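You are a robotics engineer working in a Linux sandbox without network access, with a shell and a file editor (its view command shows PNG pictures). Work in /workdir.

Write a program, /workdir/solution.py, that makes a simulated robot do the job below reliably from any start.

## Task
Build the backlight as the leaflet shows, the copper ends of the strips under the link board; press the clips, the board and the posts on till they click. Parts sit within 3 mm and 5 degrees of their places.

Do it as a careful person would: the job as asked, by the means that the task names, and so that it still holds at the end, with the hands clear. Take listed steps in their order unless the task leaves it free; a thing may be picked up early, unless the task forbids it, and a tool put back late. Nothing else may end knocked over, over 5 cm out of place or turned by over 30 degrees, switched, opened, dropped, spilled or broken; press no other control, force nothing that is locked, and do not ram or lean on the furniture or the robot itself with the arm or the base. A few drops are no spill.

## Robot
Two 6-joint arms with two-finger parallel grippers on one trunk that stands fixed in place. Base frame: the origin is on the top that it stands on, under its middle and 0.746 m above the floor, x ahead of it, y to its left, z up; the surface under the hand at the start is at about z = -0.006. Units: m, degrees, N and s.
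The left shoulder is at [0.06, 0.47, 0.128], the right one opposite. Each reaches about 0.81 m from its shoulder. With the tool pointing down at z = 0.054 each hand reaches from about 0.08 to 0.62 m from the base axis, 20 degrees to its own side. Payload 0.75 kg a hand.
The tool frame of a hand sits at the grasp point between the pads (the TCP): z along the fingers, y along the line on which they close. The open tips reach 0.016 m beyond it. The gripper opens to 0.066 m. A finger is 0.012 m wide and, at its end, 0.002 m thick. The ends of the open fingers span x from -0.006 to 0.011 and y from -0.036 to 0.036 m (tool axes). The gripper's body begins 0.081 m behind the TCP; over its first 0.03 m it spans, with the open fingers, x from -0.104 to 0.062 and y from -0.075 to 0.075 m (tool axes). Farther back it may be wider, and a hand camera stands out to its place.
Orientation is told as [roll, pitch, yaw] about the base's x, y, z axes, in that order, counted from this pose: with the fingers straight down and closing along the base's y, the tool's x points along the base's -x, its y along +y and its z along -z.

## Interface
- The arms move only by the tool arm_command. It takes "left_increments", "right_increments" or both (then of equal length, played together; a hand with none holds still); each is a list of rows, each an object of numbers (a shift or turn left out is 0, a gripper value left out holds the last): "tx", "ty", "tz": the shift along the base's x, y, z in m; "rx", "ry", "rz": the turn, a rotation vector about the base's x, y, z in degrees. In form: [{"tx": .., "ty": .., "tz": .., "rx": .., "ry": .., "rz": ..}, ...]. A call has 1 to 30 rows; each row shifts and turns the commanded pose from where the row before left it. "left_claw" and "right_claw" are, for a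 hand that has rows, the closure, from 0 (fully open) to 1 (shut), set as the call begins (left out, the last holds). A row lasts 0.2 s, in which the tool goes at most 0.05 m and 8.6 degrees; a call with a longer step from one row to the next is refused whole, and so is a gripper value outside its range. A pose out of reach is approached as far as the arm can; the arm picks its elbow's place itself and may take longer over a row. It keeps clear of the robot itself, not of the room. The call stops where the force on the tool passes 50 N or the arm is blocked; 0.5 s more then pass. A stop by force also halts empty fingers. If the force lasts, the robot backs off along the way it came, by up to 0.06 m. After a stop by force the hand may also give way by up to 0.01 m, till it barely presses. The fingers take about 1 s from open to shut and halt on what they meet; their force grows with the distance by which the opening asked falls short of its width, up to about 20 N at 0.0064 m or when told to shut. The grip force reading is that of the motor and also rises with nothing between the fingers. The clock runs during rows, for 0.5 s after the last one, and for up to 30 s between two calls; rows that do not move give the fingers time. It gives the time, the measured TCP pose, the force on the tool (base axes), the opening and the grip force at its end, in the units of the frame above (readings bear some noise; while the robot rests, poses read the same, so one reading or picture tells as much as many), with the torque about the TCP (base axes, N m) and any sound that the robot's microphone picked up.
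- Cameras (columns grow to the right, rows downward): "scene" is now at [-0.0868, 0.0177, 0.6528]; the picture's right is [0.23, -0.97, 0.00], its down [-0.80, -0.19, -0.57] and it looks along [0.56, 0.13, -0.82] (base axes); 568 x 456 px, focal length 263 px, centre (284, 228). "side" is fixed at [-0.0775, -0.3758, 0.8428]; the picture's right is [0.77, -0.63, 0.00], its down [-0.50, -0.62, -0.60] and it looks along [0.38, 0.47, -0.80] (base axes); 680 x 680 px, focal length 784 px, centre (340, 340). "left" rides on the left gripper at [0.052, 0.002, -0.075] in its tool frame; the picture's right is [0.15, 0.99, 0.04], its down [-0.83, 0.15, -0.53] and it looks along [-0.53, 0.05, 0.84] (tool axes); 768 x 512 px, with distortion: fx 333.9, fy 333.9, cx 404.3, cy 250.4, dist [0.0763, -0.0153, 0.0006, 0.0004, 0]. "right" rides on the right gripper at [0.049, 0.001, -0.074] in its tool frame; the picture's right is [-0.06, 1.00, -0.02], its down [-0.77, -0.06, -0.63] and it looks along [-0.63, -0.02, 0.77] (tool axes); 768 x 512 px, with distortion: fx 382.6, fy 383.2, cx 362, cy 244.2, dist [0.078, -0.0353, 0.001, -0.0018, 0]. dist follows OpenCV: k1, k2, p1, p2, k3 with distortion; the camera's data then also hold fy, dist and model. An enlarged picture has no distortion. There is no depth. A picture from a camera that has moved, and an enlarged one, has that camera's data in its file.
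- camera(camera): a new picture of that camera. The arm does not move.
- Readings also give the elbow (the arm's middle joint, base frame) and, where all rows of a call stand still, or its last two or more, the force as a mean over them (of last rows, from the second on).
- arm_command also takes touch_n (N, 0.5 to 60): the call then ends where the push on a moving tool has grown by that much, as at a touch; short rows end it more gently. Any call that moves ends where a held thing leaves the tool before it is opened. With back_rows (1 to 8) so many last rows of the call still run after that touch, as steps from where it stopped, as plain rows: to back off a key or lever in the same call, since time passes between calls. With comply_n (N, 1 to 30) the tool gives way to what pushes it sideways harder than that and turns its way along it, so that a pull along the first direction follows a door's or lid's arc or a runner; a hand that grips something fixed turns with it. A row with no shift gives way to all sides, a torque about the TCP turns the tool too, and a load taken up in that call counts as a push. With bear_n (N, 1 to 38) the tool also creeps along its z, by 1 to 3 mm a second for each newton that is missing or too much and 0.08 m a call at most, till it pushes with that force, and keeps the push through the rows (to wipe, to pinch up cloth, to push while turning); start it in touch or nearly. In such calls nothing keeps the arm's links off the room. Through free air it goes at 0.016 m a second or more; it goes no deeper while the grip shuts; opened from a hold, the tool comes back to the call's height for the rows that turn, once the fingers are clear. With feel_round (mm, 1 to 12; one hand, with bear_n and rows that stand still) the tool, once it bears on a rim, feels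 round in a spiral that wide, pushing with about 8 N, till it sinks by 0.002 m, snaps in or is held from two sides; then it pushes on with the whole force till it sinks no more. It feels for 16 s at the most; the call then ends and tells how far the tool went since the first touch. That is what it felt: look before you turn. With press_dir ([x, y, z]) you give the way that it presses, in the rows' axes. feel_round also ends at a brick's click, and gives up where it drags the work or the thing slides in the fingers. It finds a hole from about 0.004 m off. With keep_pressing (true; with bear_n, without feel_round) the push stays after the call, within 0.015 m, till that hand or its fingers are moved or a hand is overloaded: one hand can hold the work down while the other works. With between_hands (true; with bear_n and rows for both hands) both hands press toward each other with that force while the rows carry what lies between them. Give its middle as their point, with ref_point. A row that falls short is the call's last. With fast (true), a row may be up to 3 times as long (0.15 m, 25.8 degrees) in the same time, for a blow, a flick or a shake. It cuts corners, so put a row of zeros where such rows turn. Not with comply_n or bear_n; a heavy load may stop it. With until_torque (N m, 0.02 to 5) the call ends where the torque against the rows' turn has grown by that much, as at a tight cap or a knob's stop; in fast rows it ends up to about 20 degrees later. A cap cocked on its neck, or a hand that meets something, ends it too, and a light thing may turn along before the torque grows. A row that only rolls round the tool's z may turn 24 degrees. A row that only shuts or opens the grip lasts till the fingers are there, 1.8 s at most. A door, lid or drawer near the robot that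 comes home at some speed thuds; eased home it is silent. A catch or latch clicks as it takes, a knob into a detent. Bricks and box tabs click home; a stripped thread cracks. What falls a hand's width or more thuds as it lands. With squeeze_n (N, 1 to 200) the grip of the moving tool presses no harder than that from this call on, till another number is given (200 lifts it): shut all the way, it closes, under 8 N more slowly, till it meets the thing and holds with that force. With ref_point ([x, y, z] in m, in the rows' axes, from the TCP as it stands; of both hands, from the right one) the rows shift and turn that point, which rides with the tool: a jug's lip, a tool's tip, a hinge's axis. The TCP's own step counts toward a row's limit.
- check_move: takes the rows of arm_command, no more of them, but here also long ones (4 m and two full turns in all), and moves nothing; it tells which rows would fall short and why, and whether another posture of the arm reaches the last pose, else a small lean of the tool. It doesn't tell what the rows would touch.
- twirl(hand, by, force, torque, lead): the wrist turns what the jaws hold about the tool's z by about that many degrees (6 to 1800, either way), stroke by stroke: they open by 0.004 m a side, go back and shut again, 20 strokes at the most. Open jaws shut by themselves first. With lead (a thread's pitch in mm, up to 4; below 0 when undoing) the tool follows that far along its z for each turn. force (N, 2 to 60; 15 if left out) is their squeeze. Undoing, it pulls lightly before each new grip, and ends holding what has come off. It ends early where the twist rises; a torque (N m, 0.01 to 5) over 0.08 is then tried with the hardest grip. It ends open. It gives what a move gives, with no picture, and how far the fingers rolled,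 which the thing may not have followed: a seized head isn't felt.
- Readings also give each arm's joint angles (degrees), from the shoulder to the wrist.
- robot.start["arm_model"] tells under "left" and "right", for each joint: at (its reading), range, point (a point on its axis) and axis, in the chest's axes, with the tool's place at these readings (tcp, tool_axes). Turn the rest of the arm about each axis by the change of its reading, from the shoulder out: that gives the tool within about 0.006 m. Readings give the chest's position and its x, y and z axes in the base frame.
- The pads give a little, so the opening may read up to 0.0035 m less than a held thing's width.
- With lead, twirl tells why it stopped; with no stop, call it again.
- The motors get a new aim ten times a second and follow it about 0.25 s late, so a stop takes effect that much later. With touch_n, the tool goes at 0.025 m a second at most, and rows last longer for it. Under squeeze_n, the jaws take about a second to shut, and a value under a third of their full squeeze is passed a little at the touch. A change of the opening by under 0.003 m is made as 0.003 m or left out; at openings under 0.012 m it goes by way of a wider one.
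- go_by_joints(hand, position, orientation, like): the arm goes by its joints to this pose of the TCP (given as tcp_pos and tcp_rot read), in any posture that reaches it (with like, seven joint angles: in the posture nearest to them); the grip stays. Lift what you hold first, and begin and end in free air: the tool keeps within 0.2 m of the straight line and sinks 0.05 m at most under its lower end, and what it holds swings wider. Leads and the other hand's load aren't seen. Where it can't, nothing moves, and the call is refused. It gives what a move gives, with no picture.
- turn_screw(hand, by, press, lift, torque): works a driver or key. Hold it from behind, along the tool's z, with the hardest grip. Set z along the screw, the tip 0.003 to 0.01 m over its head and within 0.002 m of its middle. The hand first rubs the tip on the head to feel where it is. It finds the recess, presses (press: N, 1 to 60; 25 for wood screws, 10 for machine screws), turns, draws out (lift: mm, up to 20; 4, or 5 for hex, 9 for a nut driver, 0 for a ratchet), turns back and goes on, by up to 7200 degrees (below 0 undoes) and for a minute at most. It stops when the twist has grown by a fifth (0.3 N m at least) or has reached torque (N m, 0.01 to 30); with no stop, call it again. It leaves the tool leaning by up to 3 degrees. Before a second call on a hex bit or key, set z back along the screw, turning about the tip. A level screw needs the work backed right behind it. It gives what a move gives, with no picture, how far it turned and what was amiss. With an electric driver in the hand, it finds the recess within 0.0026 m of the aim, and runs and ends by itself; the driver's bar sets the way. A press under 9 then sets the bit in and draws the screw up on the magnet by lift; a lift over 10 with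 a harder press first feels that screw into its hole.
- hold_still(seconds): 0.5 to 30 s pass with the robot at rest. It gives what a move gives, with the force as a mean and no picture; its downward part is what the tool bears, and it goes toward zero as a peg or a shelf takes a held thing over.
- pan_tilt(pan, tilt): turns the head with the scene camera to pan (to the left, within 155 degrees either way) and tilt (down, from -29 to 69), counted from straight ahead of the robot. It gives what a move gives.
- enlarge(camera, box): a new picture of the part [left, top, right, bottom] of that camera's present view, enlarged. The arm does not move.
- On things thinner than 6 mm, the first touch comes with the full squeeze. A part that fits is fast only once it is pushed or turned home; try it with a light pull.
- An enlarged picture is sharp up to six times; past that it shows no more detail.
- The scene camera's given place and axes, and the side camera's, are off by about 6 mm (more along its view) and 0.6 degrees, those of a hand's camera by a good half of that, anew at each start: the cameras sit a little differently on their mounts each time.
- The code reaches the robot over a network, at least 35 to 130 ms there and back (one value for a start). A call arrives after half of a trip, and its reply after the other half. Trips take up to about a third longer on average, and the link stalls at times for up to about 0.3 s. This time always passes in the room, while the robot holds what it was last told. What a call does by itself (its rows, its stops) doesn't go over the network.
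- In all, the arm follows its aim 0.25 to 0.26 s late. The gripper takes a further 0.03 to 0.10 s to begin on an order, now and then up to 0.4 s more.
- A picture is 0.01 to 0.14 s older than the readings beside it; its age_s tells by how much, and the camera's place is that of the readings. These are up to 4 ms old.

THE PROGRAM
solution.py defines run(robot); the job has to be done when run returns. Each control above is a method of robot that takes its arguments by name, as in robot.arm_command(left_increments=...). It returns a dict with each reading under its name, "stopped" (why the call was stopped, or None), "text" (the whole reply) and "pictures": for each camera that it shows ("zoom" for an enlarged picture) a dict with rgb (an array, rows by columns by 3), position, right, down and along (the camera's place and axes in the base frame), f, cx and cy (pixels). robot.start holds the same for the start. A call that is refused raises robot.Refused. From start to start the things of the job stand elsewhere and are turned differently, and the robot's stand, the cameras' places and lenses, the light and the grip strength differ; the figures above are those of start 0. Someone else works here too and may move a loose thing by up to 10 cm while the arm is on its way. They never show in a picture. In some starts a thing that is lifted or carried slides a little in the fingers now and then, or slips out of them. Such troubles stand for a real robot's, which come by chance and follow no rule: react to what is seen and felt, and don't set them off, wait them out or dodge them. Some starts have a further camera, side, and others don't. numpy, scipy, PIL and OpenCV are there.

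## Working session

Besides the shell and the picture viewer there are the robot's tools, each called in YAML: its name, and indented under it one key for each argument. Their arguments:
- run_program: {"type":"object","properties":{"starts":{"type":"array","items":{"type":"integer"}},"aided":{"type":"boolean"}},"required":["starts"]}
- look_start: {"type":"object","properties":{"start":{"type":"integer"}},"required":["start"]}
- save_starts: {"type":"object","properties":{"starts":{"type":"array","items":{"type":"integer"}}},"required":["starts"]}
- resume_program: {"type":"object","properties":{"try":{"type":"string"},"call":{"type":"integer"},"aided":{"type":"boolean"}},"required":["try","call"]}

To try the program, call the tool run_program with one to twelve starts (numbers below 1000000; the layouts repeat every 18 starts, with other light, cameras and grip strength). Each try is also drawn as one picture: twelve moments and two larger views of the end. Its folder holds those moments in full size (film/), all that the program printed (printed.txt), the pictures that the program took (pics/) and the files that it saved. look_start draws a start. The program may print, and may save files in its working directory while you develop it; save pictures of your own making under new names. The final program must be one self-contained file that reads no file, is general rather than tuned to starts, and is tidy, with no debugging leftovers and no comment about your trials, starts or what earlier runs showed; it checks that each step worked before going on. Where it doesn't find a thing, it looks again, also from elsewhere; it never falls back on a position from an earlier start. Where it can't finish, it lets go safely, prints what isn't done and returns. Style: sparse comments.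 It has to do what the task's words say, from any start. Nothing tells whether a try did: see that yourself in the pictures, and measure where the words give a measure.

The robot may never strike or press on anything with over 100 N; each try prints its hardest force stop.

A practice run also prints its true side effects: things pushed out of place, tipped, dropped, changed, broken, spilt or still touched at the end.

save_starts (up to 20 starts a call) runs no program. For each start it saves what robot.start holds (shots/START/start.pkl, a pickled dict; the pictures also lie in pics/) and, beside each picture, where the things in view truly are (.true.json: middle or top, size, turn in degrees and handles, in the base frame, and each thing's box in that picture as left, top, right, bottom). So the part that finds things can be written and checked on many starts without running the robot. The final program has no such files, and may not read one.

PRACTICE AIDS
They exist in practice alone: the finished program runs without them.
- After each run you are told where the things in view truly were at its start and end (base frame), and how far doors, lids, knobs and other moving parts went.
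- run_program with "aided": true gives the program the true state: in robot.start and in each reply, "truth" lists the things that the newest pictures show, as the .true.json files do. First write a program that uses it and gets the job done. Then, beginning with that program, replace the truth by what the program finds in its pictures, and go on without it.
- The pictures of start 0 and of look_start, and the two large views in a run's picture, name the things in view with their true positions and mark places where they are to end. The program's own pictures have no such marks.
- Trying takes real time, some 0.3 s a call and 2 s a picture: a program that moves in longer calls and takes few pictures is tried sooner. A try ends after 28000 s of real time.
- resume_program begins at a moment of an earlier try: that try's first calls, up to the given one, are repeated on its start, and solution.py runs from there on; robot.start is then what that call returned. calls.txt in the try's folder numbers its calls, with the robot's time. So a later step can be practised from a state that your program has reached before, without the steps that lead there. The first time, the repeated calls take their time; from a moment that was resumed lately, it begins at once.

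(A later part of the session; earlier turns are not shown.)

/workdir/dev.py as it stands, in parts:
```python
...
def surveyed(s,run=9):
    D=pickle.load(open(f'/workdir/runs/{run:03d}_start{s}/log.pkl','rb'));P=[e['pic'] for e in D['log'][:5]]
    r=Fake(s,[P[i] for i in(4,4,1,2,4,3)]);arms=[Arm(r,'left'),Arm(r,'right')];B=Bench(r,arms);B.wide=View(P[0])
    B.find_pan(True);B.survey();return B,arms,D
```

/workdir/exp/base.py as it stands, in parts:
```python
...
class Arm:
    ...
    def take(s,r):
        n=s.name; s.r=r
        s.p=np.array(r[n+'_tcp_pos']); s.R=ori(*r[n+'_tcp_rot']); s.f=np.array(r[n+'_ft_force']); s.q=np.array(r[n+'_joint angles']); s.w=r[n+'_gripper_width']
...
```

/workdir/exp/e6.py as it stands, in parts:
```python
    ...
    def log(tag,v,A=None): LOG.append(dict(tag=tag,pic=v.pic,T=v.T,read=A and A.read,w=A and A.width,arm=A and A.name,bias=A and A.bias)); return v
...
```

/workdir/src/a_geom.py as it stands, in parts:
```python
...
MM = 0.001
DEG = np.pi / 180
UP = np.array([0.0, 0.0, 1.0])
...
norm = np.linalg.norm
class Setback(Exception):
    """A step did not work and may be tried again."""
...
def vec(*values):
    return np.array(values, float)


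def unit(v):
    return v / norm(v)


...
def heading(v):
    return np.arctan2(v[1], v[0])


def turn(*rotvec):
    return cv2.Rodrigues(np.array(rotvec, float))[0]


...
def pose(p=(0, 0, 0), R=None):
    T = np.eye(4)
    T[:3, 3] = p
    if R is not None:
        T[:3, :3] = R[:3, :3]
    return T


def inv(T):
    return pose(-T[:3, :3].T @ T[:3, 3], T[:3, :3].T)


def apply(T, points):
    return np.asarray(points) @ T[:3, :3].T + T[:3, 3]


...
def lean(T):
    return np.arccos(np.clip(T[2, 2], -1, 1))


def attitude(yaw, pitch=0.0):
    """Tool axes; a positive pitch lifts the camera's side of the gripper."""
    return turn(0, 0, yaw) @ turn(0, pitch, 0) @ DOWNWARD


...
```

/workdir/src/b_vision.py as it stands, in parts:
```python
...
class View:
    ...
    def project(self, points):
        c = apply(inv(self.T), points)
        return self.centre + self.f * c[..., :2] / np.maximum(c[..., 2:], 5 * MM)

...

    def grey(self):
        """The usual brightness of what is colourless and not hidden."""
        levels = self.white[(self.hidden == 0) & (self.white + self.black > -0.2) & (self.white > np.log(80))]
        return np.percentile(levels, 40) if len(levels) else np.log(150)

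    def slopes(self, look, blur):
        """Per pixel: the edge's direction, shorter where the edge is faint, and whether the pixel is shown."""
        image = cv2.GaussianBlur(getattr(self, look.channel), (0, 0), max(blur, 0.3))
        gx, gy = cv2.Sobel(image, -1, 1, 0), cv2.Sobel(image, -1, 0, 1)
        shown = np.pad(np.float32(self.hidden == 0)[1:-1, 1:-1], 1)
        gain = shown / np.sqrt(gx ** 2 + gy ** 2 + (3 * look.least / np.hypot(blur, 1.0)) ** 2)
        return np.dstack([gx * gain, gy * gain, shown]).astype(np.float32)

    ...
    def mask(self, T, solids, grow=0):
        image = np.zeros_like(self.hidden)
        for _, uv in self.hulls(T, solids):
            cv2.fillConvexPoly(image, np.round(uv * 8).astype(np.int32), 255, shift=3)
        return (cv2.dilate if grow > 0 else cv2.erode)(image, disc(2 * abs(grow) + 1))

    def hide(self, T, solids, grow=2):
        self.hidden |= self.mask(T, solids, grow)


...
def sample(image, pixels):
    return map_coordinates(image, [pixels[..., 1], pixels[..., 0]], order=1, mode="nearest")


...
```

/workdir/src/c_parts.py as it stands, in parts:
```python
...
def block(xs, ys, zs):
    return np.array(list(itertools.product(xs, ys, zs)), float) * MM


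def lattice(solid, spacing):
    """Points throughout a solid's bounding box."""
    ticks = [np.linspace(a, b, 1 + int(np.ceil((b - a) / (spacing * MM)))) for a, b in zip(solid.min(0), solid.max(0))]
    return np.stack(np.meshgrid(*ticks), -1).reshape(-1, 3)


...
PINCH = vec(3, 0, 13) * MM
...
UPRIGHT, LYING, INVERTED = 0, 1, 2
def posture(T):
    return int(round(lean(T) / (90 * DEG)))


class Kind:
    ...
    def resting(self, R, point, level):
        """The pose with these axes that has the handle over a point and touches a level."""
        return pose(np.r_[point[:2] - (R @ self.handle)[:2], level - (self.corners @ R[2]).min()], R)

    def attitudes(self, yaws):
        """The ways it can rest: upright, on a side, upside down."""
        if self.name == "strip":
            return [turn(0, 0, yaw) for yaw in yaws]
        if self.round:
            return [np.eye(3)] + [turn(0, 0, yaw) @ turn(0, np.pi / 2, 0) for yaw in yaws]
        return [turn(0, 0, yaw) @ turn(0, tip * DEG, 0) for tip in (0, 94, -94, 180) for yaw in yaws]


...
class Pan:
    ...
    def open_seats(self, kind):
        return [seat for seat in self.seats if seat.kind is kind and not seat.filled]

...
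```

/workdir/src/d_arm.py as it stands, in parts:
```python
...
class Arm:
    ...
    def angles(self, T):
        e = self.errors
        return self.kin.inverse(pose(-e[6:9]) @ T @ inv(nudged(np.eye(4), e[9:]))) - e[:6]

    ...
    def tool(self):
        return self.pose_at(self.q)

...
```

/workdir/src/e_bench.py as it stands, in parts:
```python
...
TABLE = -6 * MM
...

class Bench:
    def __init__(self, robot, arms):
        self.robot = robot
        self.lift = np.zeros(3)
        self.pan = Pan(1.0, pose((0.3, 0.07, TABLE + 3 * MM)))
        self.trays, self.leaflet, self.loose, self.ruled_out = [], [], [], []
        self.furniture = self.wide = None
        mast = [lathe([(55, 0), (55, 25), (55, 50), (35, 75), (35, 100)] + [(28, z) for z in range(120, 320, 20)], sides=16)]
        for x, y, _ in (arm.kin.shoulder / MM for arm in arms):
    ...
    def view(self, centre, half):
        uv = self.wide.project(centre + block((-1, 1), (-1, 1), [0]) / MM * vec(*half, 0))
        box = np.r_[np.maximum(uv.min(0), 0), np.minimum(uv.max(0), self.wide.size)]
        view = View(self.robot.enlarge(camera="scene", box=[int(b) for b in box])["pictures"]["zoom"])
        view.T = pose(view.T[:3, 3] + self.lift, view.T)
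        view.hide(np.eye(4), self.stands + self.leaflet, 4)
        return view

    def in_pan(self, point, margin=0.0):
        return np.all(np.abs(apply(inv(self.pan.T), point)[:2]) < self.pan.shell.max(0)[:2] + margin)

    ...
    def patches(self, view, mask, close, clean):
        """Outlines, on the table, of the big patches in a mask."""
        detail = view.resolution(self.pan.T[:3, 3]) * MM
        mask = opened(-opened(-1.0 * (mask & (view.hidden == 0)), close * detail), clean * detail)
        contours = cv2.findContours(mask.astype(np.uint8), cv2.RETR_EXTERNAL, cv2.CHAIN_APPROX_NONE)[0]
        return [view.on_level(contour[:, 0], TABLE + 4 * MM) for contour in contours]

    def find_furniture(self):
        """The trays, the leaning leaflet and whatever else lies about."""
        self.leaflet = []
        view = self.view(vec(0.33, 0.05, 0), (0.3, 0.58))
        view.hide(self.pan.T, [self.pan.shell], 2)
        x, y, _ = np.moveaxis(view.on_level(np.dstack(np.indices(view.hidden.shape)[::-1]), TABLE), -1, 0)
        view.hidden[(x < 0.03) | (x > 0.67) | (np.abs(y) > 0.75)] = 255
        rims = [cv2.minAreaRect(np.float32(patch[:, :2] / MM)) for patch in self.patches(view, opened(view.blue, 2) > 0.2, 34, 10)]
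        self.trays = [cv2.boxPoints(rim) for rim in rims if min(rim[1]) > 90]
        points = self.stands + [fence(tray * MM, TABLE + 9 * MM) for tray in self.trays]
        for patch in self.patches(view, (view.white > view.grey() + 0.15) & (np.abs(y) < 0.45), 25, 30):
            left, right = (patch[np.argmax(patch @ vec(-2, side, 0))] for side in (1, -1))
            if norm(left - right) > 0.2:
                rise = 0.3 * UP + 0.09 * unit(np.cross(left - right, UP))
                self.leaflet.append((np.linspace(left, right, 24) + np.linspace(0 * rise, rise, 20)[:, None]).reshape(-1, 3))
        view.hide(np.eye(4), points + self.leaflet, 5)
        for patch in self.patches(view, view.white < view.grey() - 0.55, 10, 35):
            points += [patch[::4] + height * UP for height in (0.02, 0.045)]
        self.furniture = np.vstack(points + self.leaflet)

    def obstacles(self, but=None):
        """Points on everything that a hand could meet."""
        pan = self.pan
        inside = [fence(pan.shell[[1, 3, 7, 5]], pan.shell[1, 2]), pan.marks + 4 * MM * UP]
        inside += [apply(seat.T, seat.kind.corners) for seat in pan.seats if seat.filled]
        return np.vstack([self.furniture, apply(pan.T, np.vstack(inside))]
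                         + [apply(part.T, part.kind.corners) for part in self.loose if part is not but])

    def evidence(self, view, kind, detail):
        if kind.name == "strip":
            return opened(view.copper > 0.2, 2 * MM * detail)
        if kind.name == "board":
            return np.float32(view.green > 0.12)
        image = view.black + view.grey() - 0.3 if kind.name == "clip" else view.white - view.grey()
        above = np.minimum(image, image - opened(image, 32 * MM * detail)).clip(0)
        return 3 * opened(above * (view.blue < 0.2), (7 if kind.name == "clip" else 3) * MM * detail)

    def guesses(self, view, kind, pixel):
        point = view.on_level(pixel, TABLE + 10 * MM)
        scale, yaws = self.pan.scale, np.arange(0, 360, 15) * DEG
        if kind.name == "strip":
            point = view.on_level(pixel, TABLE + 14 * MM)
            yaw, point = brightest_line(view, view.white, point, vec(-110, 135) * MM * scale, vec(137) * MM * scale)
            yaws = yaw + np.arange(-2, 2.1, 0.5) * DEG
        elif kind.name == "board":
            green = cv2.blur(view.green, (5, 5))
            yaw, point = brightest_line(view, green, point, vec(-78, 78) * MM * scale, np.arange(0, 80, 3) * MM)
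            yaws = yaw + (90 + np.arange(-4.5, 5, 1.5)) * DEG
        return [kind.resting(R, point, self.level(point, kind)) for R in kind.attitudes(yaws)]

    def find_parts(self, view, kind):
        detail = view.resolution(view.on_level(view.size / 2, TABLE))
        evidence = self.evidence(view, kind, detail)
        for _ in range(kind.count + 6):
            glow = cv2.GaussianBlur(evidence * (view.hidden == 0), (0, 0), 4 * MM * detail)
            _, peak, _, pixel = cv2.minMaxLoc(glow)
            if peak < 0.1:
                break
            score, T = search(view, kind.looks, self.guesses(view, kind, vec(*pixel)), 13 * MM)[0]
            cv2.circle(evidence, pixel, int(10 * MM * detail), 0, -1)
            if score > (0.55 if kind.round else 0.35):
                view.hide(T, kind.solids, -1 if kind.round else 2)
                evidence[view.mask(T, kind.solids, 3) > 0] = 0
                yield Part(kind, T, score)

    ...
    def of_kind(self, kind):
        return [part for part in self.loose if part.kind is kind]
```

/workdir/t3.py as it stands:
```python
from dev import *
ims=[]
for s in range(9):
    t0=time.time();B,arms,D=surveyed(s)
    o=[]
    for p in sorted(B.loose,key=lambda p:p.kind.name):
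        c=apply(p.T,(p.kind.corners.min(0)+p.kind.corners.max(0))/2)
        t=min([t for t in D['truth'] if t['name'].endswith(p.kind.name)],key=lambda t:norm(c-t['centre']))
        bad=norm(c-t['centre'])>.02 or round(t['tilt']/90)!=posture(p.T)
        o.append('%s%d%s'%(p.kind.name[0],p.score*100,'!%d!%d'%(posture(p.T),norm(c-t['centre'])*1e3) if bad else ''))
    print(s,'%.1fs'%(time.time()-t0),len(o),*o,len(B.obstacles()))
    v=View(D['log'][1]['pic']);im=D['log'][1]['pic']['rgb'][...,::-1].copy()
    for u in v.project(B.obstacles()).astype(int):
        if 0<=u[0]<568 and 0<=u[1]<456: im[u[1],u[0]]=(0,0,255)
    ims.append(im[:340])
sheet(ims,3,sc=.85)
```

View /workdir/v/a.png

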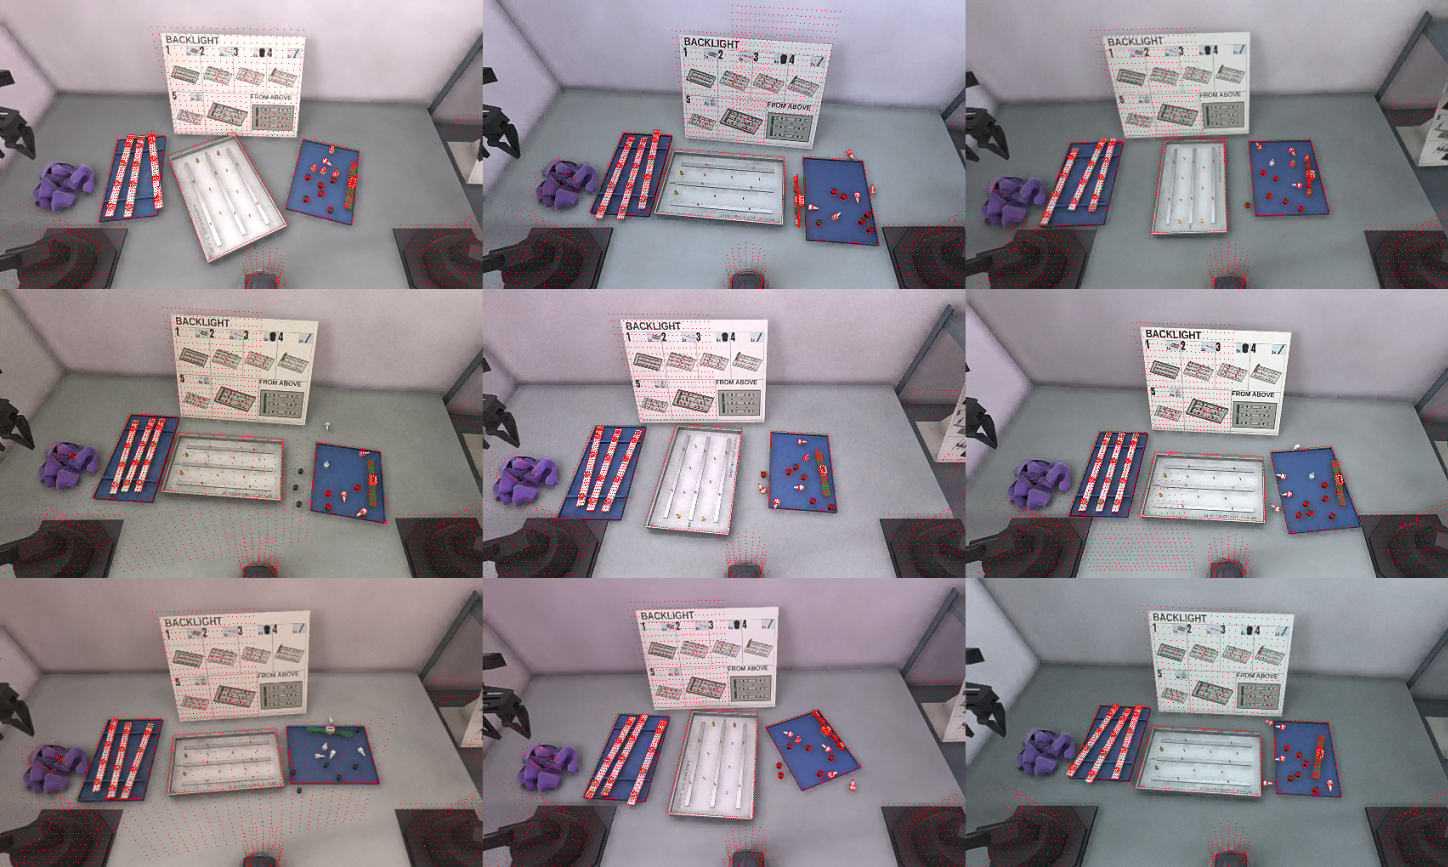

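```bash
cd /workdir && python3 - <<'E'
s=open('src/b_vision.py').read()
a=s.index('    def grey(self');b=s.index('    def slopes(self')
s=s[:a]+s[b:]
open('src/b_vision.py','w').write(s)
s=open('src/e_bench.py').read()
a=s.index('        for patch in self.patches(view, (view.white > view.grey');b=s.index('        self.furniture = np.vstack')
s=s[:a]+'''        self.leaflet = find_leaflet(view)
        view.hide(np.eye(4), points + self.leaflet, 5)
        for patch in self.patches(view, (view.white + view.black < -0.25) | (view.black > -np.log(80)), 10, 30):
            points += [patch[::4] + height * UP for height in (0.02, 0.04)]
'''+s[b:]
s=s.replace('''class Bench:''','''def find_leaflet(view):
    """Points on the leaning leaflet, found by the long edge at its foot."""
    x, slant, y = np.meshgrid(np.arange(0.38, 0.66, 0.003), np.arange(-0.4, 0.4, 0.015), np.arange(-0.5, 0.5, 0.008))
    lines = np.stack([x + slant * y, y, 0 * y + TABLE], -1).reshape(-1, y.shape[2], 3)
    step = np.roll(view.white, 2, 0) - np.roll(view.white, -2, 0)
    run = np.cumsum(sample((np.clip(step / 0.2, 0, 1) - 0.45) * (view.hidden == 0), view.project(lines)) - 0.01, 1)
    gain = run - np.minimum.accumulate(run, 1)
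    i, end = np.unravel_index(np.argmax(gain), gain.shape)
    if gain[i, end] < 6:
        return []
    right, left = lines[i, np.argmin(run[i, :end])], lines[i, end]
    rise = 0.28 * UP + 0.09 * unit(np.cross(left - right, UP))
    return [(np.linspace(left, right, 24) + np.linspace(0 * rise, rise, 20)[:, None]).reshape(-1, 3)]


class Bench:''')
a=s.index('        image = view.black + view.grey');b=s.index('    def guesses')
s=s[:a]+'''        gx, gy, _ = cv2.split(view.slopes(kind.looks[0], 0.5 * MM * detail))
        xx, xy, yy, colour = (cv2.GaussianBlur(image, (0, 0), 5 * MM * detail)
                              for image in (gx * gx, gx * gy, gy * gy, kind.colour(view)))
        return 3 * (xx + yy - np.hypot(xx - yy, 2 * xy)) * np.minimum(colour, 0.4)

'''+s[b:]
s=s.replace("if score > (0.55 if kind.round else 0.35):","if kind.is_at(view, T, score):").replace("kind.count + 6","2 * kind.count + 4")
open('src/e_bench.py','w').write(s)
s=open('src/c_parts.py').read()
s=s.replace('''    def attitudes(''','''    def colour(self, view):
        """Where a picture is as black as a clip or as pale as a post."""
        shade = view.black > -np.log(115) if self.name == "clip" else view.white > np.log(125)
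        return np.float32(shade & (view.white + view.black > -0.2))

    def is_at(self, view, T, score):
        if not self.round:
            return score > 0.35
        inside = (view.mask(T, self.solids, -1) > 0) & (view.hidden == 0)
        return score > 0.5 and inside.any() and self.colour(view)[inside].mean() > 0.7

    def attitudes(''')
open('src/c_parts.py','w').write(s)
E
python3 t3.py
```

```text
0 3.2s 14 b77 c83 c83 c82 c82 c81 p82 p81 p81 p81 p79!0!24 s89 s87 s87 4626
1 3.4s 14 b57 c83 c83 c82 c82 c76 c62!1!3 p79 p78 p65!0!9 p65 p62 s91 s89 4265
2 3.1s 14 b60 c82 c81 c81 c80 c80 c78 p80 p79 p78 p77 p72 s87 s87 4047
3 3.6s 14 b79 c83 c83 c83 c82 c80 p86 p82 p78 p76 p73 s90 s89 s89 4335
4 3.4s 12 b77 c83 c83 c76 p84 p82 p82 p81 p74 s90 s90 s88 4545
5 3.1s 15 b79 c82 c82 c82 c81 c81 c80 p82 p77 p75 p74 p73 s91 s91 s90 4335
6 3.2s 14 b60 c83 c82 c81 c81 c74 c58!1!15 p83 p81 p80!0!19 p76 s90 s89 s88!0!20 4337
7 3.3s 11 b46 c84 c84 p82 p82 p82 p77 p74 s90 s90 s89 4526
8 3.5s 14 b72 c83 c83 c82 c81 c81 c80 p78 p77 p77 p77 p68 s89 s88 4211
```

View /workdir/v/a.png

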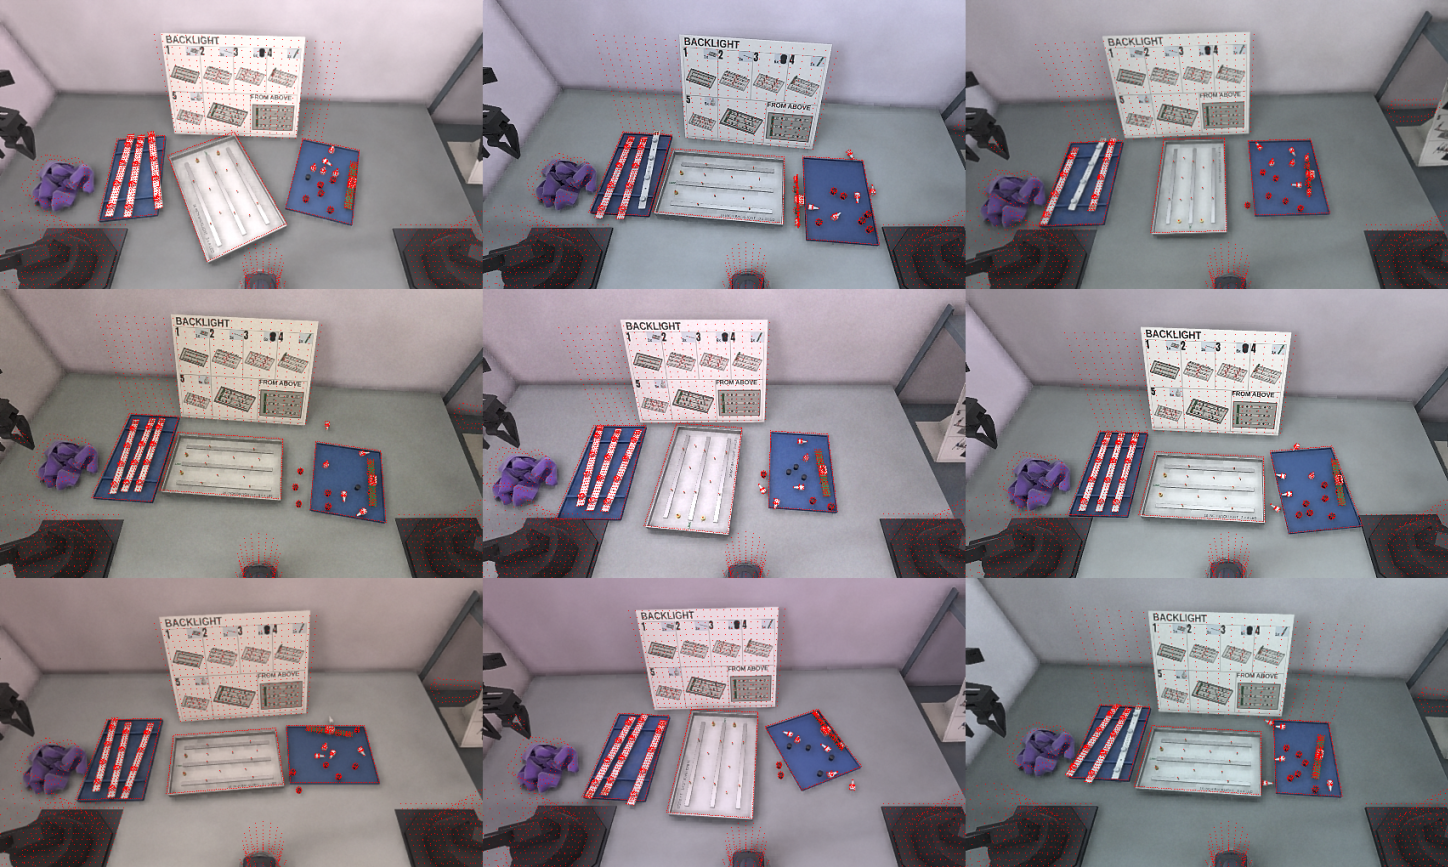

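```bash
cd /workdir && python3 - <<'E'
s=open('src/e_bench.py').read()
s=s.replace('''        self.leaflet = find_leaflet(view)
        view.hide(np.eye(4), points + self.leaflet, 5)
''','''        view.hide(np.eye(4), points, 5)
        self.leaflet = find_leaflet(view)
        view.hide(np.eye(4), self.leaflet, 5)
''').replace("view.project(lines)) - 0.01, 1)","view.project(lines)) - 0.1, 1)")
open('src/e_bench.py','w').write(s)
s=open('src/c_parts.py').read()
s=s.replace('''        shade = view.black > -np.log(115) if self.name == "clip" else view.white > np.log(125)
        return np.float32(shade & (view.white + view.black > -0.2))''','''        tint = -view.white - view.black
        if self.name == "clip":
            return np.float32((view.black > -np.log(115)) & (tint < 0.33))
        return np.float32((view.white > np.log(115)) & (tint < 0.2))''')
open('src/c_parts.py','w').write(s)
E
python3 t3.py
cat > src/f_plan.py <<'E'
from e_bench import *
# ---------------------------------------------------------------- planning

BODY = [block((-104, 62), (-75, 75), (-111, -81)), block((-70, 62), (-55, 55), (-240, -111))]
JAW_ROOM = 9 * MM
YAWS = np.arange(0, 360, 15) * DEG

Move = namedtuple("Move", "cost arm take put result")


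def box_gap(points, solid):
    return norm(np.maximum(np.maximum(solid.min(0) - points, points - solid.max(0)), 0), axis=1).min(initial=1.0)


def body_gap(T, obstacles):
    points = apply(inv(T), obstacles)
    return min(min(box_gap(points, box), apply(T, box)[:, 2].min() - TABLE) for box in BODY)


def finger_gap(T, opening, obstacles):
    x, y, z = apply(inv(T), obstacles).T / MM
    h = np.clip(16 - z, 0, 100)
    beyond = [x - 8 - 0.2 * h, -2 - 0.36 * h - x, np.abs(y) - opening / MM / 2 - 1.6 - 0.45 * h, z - 16]
    return np.max(beyond, 0).min(initial=1000) * MM


def strain(arm, T):
    """How awkward a pose is for the joints; infinite if it is out of their range."""
    q = arm.angles(T) / DEG
    room = vec(q[2] - 28, 140 - q[2], 76 - q[1], 115 - abs(q[3]), q[4] - 20, 121 - q[4], 166 - abs(q[5]))
    return np.inf if room.min() < 0 else np.maximum(15 - room, 0).sum() / 5


def jaw_width(kind, T, tool):
    return kind.widths[int(abs(T[:3, 1] @ tool[:3, 1]) > 0.7)]


def hand_on(kind, T, R):
    return pose(apply(T, kind.handle) - R @ PINCH, R)


def backed(T, distance):
    return pose(T[:3, 3] - distance * T[:3, 2], T)


class Planner:
    """Finds the next move of a part: onto its seat, or else to a place on the bench from which that is nearer."""

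    def __init__(self, bench, arms, part, seat):
        self.bench, self.arms, self.kind, self.T = bench, arms, part.kind, part.T
        self.goal = bench.pan.T @ seat.T
        self.obstacles = bench.obstacles(but=part)
        self.ground_plan = cKDTree(self.obstacles[:, :2])

    def cost(self, arm, tool, T):
        cost = max(strain(arm, tool), strain(arm, backed(tool, 30 * MM)))
        if cost == np.inf:
            return cost
        near = self.obstacles[np.abs(self.obstacles - backed(tool, 0.1)[:3, 3]).max(1) < 0.17]
        body = body_gap(tool, near) / MM
        jaws = finger_gap(tool, jaw_width(self.kind, T, tool) + JAW_ROOM, near) / MM
        return np.inf if body < 6 else cost + max(20 - body, 0) / 4 + max(5 - jaws, 0) + 2 * max(-jaws, 0)

    def holds(self, T, pitches):
        """The ways to take the part at T, best first. A positive pitch leans the hand toward a lying part's top."""
        if posture(T) == LYING:
            yaw = heading(T[:, 2])
            attitudes = [attitude(yaw + back, sign * pitch * DEG) for pitch in pitches for back, sign in ((0, 1), (np.pi, -1))]
        else:
            yaws = YAWS if self.kind.round else heading(T[:, 0]) + YAWS[::12 if self.kind.name == "strip" else 6]
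            attitudes = [attitude(yaw, pitch * DEG) for yaw in yaws for pitch in pitches]
        tools = [hand_on(self.kind, T, R) for R in attitudes]
        moves = [Move(self.cost(arm, tool, T) + 10 * (np.pi - lean(tool)) * (posture(T) == UPRIGHT), arm, tool, None, None)
                 for arm in self.arms for tool in tools]
        return sorted((move for move in moves if move.cost < np.inf), key=lambda move: move.cost)

    def fitting(self, T):
        """The best move from T onto the seat, if there is one."""
        if posture(T) != UPRIGHT:
            return None
        spins = YAWS if self.kind.round else YAWS[::24 if self.kind.name == "strip" else 12]
        best, tried = Move(np.inf, None, None, None, None), set()
        for hold in self.holds(T, (0,) if self.kind.name == "strip" else (0, 15, -15)):
            held = inv(hold.take) @ T
            like = (hold.arm.name, round(held[0, 2], 1))
            if hold.cost < best.cost and not (self.kind.round and like in tried):
                tried.add(like)
                for goal in (self.goal @ pose(R=turn(0, 0, spin)) for spin in spins):
                    cost = hold.cost + self.cost(hold.arm, goal @ inv(held), goal)
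                    cost += 0.2 * abs(hold.arm.angles(goal @ inv(held))[5] - hold.arm.angles(hold.take)[5])
                    if cost < best.cost:
                        best = hold._replace(cost=cost, put=goal @ inv(held))
        return best if best.arm else None

    def places(self, arms):
        """Free spots that these arms can reach, the roomiest and handiest first."""
        spots = lattice(block((90, 500), (-450, 450), [0]), 15)
        room = self.ground_plan.query(spots[:, :2])[0] / MM
        reach = np.max([norm((spots - arm.kin.shoulder)[:, :2], axis=1) for arm in arms], 0) / MM
        cost = np.maximum(60 - room, 0) + np.maximum(reach - 510, 0) + 0.1 * np.abs(reach - 380)
        chosen = []
        for i in np.argsort(cost):
            free = room[i] > 20 and reach[i] < 620 and not self.bench.in_pan(spots[i])
            if free and len(chosen) < 14 and all(norm(spots[i] - spot) > 28 * MM for _, spot in chosen):
                chosen.append((cost[i] / 10, spots[i]))
        return chosen

    def transfers(self, T, places, pitches, tips):
        """Moves that set the part down elsewhere, tipped toward upright by one of the angles; best first."""
        moves, tried = [], set()
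        for hold in self.holds(T, pitches):
            held = inv(hold.take) @ T
            like = (hold.arm.name, *np.round(held[:2, 2], 1), self.kind.round or round(abs(held[1, 1])))
            if like in tried or (tips[0] and not like[-1]):
                continue
            tried.add(like)
            axis = hold.take[:3, 1] * np.sign(np.cross(T[:3, 2] + 0.1 * hold.take[:3, 2], UP) @ hold.take[:3, 1] + 1e-9)
            for tip, yaw, (price, spot) in itertools.product(tips, YAWS[::1 + self.kind.round], places):
                R, rest = (turn(0, 0, yaw) @ turn(*axis * angle * DEG) @ T[:3, :3] for angle in (tip, tip and 90))
                level = self.bench.level(spot, self.kind)
                landing, result = self.kind.resting(R, spot, level), self.kind.resting(rest, spot, level)
                cost = hold.cost + price + (tip and (85 - tip) / 5) + self.cost(hold.arm, landing @ inv(held), landing)
                if cost < np.inf and self.ground_plan.query(apply(result, self.kind.corners)[:, :2])[0].min() > 10 * MM:
                    moves.append(Move(cost, hold.arm, hold.take, landing @ inv(held), result))
        return sorted(moves, key=lambda move: move.cost)

    def next_move(self):
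        direct = self.fitting(self.T)
        if direct and direct.cost < 10:
            return direct
        nearest = min(self.arms, key=lambda arm: norm(arm.kin.shoulder - self.T[:3, 3]))
        shared, own = self.places(self.arms), self.places([nearest])
        erect = ((22, 32, 42, -32), (80, 70))
        options = [direct] if direct else []
        way = ((0, 15, -15), (0,)) if posture(self.T) == UPRIGHT else erect
        onward = {}
        for move in self.transfers(self.T, shared, *way):
            place = tuple(np.round(move.result[:2, 3] if self.kind.round else move.result[:2, 1::2].ravel(), 2))
            if place not in onward and len(options) < 5:
                onward[place] = self.fitting(move.result)
                if onward[place]:
                    options.append(move._replace(cost=move.cost + onward[place].cost + 4))
        if posture(self.T) != UPRIGHT and min((move.cost for move in options), default=np.inf) > 18:
            options += [move._replace(cost=move.cost + 12) for move in self.transfers(self.T, own, *erect)[:1]]
            options += [move._replace(cost=move.cost + 26) for move in self.transfers(self.T, own, (0, 15), (0,))[:1]]
        if not options:
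            raise Setback(f"a {self.kind.name} lies where no hand can take it")
        return min(options, key=lambda move: move.cost)
E
cat > t7.py <<'E'
from dev import *
for s in map(int,sys.argv[1:]):
    B,arms,D=surveyed(s);o=[];t0=time.time()
    for k in B.pan.kinds:
        for p in B.of_kind(k):
            seat=B.pan.open_seats(k)[0];w=k.name[0]+str(posture(p.T))+':'
            for n in range(5):
                try: m=Planner(B,arms,p,seat).next_move()
                except Setback: w+='X';break
                w+='%s%d'%(m.arm.name[0].upper(),m.cost)
                if m.result is None: break
                p.T=m.result
            seat.filled=True;B.loose.remove(p);o.append(w)
    print(s,'%.0fs'%(time.time()-t0),*o)
E
python3 t7.py 0 1 2 3 4 5 6 7 8
```

```text
0 3.4s 15 b77 c84 c83 c83 c82 c82 c81 p82 p81 p81 p81 p79!0!24 s89 s87 s87 4658
1 4.2s 15 b57 c83 c83 c82 c82 c77 c59!1!3 p78 p77 p68!0!9 p65 p65 s91 s89 s89 4681
2 3.5s 15 b60 c82 c81 c81 c80 c80 c77 p80 p79 p78 p78 p72 s88 s88 s87 4367
3 3.6s 15 b79 c83 c83 c83 c82 c81 c80 p86 p82 p78 p76 p73 s90 s89 s89 4367
4 3.2s 15 b77 c83 c83 c83 c83 c82 c77 p84 p82 p82 p81 p74 s90 s90 s87 4641
5 3.4s 15 b79 c82 c82 c82 c81 c81 c80 p82 p77 p75 p74 p73 s91 s91 s90 4335
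6 3.5s 14 b60 c83 c82 c81 c81 c72 c60!1!707 p83 p81 p80!0!19 p76 s90 s89 s88!0!20 4337
7 3.3s 15 b46 c84 c84 c84 c83 c83 c83 p82 p82 p82 p77 p74 s90 s90 s89 4654
8 3.6s 15 b72 c83 c83 c82 c81 c81 c81 p77 p77 p77 p77 p69 s89 s89 s88 4619
0 17s s0:L3 s0:L0 s0:L0 c0:R16L8 c0:L12 c0:R15 c0:R13 c0:R10 c0:R8 b0:R10L1 p0:R26L18 p1:R26R14R26L18 p0:R20 p0:R20 p0:R18
1 24s s0:L0 s0:L0 s0:L0 c0:R13L8 c0:R13L8 c0:R13L8 c0:R11 c0:R13 c1:R18R8 b1:R12L0 p1:R19R23L18 p1:R17R20 p0:R20 p1:R34R18 p1:R27R13R18
2 25s s0:L0 s0:L0 s0:L1 c0:R10 c0:R13 c0:L10 c0:R13 c0:R17L10 c0:R17L10 b1:R7L0 p0:R26L19 p1:R15R21 p1:R28R15L20 p0:R24 p1:R13R26L19
3 21s s0:L0 s0:L0 s0:L0 c0:L12 c0:R14L9 c0:L12 c0:R9 c0:R10 c0:R12 b0:R5L0 p1:R15L20 p0:R23L18 p1:R16R23 p1:R13R20 p1:R13R18
4 28s s0:L0 s0:L0 s0:L0 c0:R11 c0:L11 c0:R13L8 c0:R12 c0:R13L8 c0:R15L8 b0:R6 p1:R13L20 p1:R16R21 p0:R23L18 p1:R13R23L18 p1:L17R23L18
5 22s s0:L1 s0:L0 s0:L0 c0:R13 c0:R15 c0:R18L10 c0:R9 c0:R9 c0:R11 b0:R6L0 p0:R27L19 p1:R15R21 p1:R15R19 p1:R18R18 p1:R26R18
6 24s s0:L2 s0:L0 s0:L0 c0:L13 c0:R15L10 c0:R15L10 c0:R10 c0:R12 c1:L17L10 b0:R5L0 p1:R13L21 p1:R15L21 p0:R24L19 p1:R18R20
7 19s s0:L0 s0:L0 s0:L0 c0:R17L8 c0:L11 c0:R10 c0:R17L8 c0:R11 c0:R8 b1:R13L3 p1:R17R20 p1:R13R27L18 p0:R19 p1:R13R22 p1:R23R18
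8 19s s0:L0 s0:L0 s0:L0 c0:R14L9 c0:R14L9 c0:R14L9 c0:R9 c0:R9 c0:R9 b0:R5L0 p1:R17R23L18 p1:R15R21 p1:R13R20 p1:R15R18 p1:X
```

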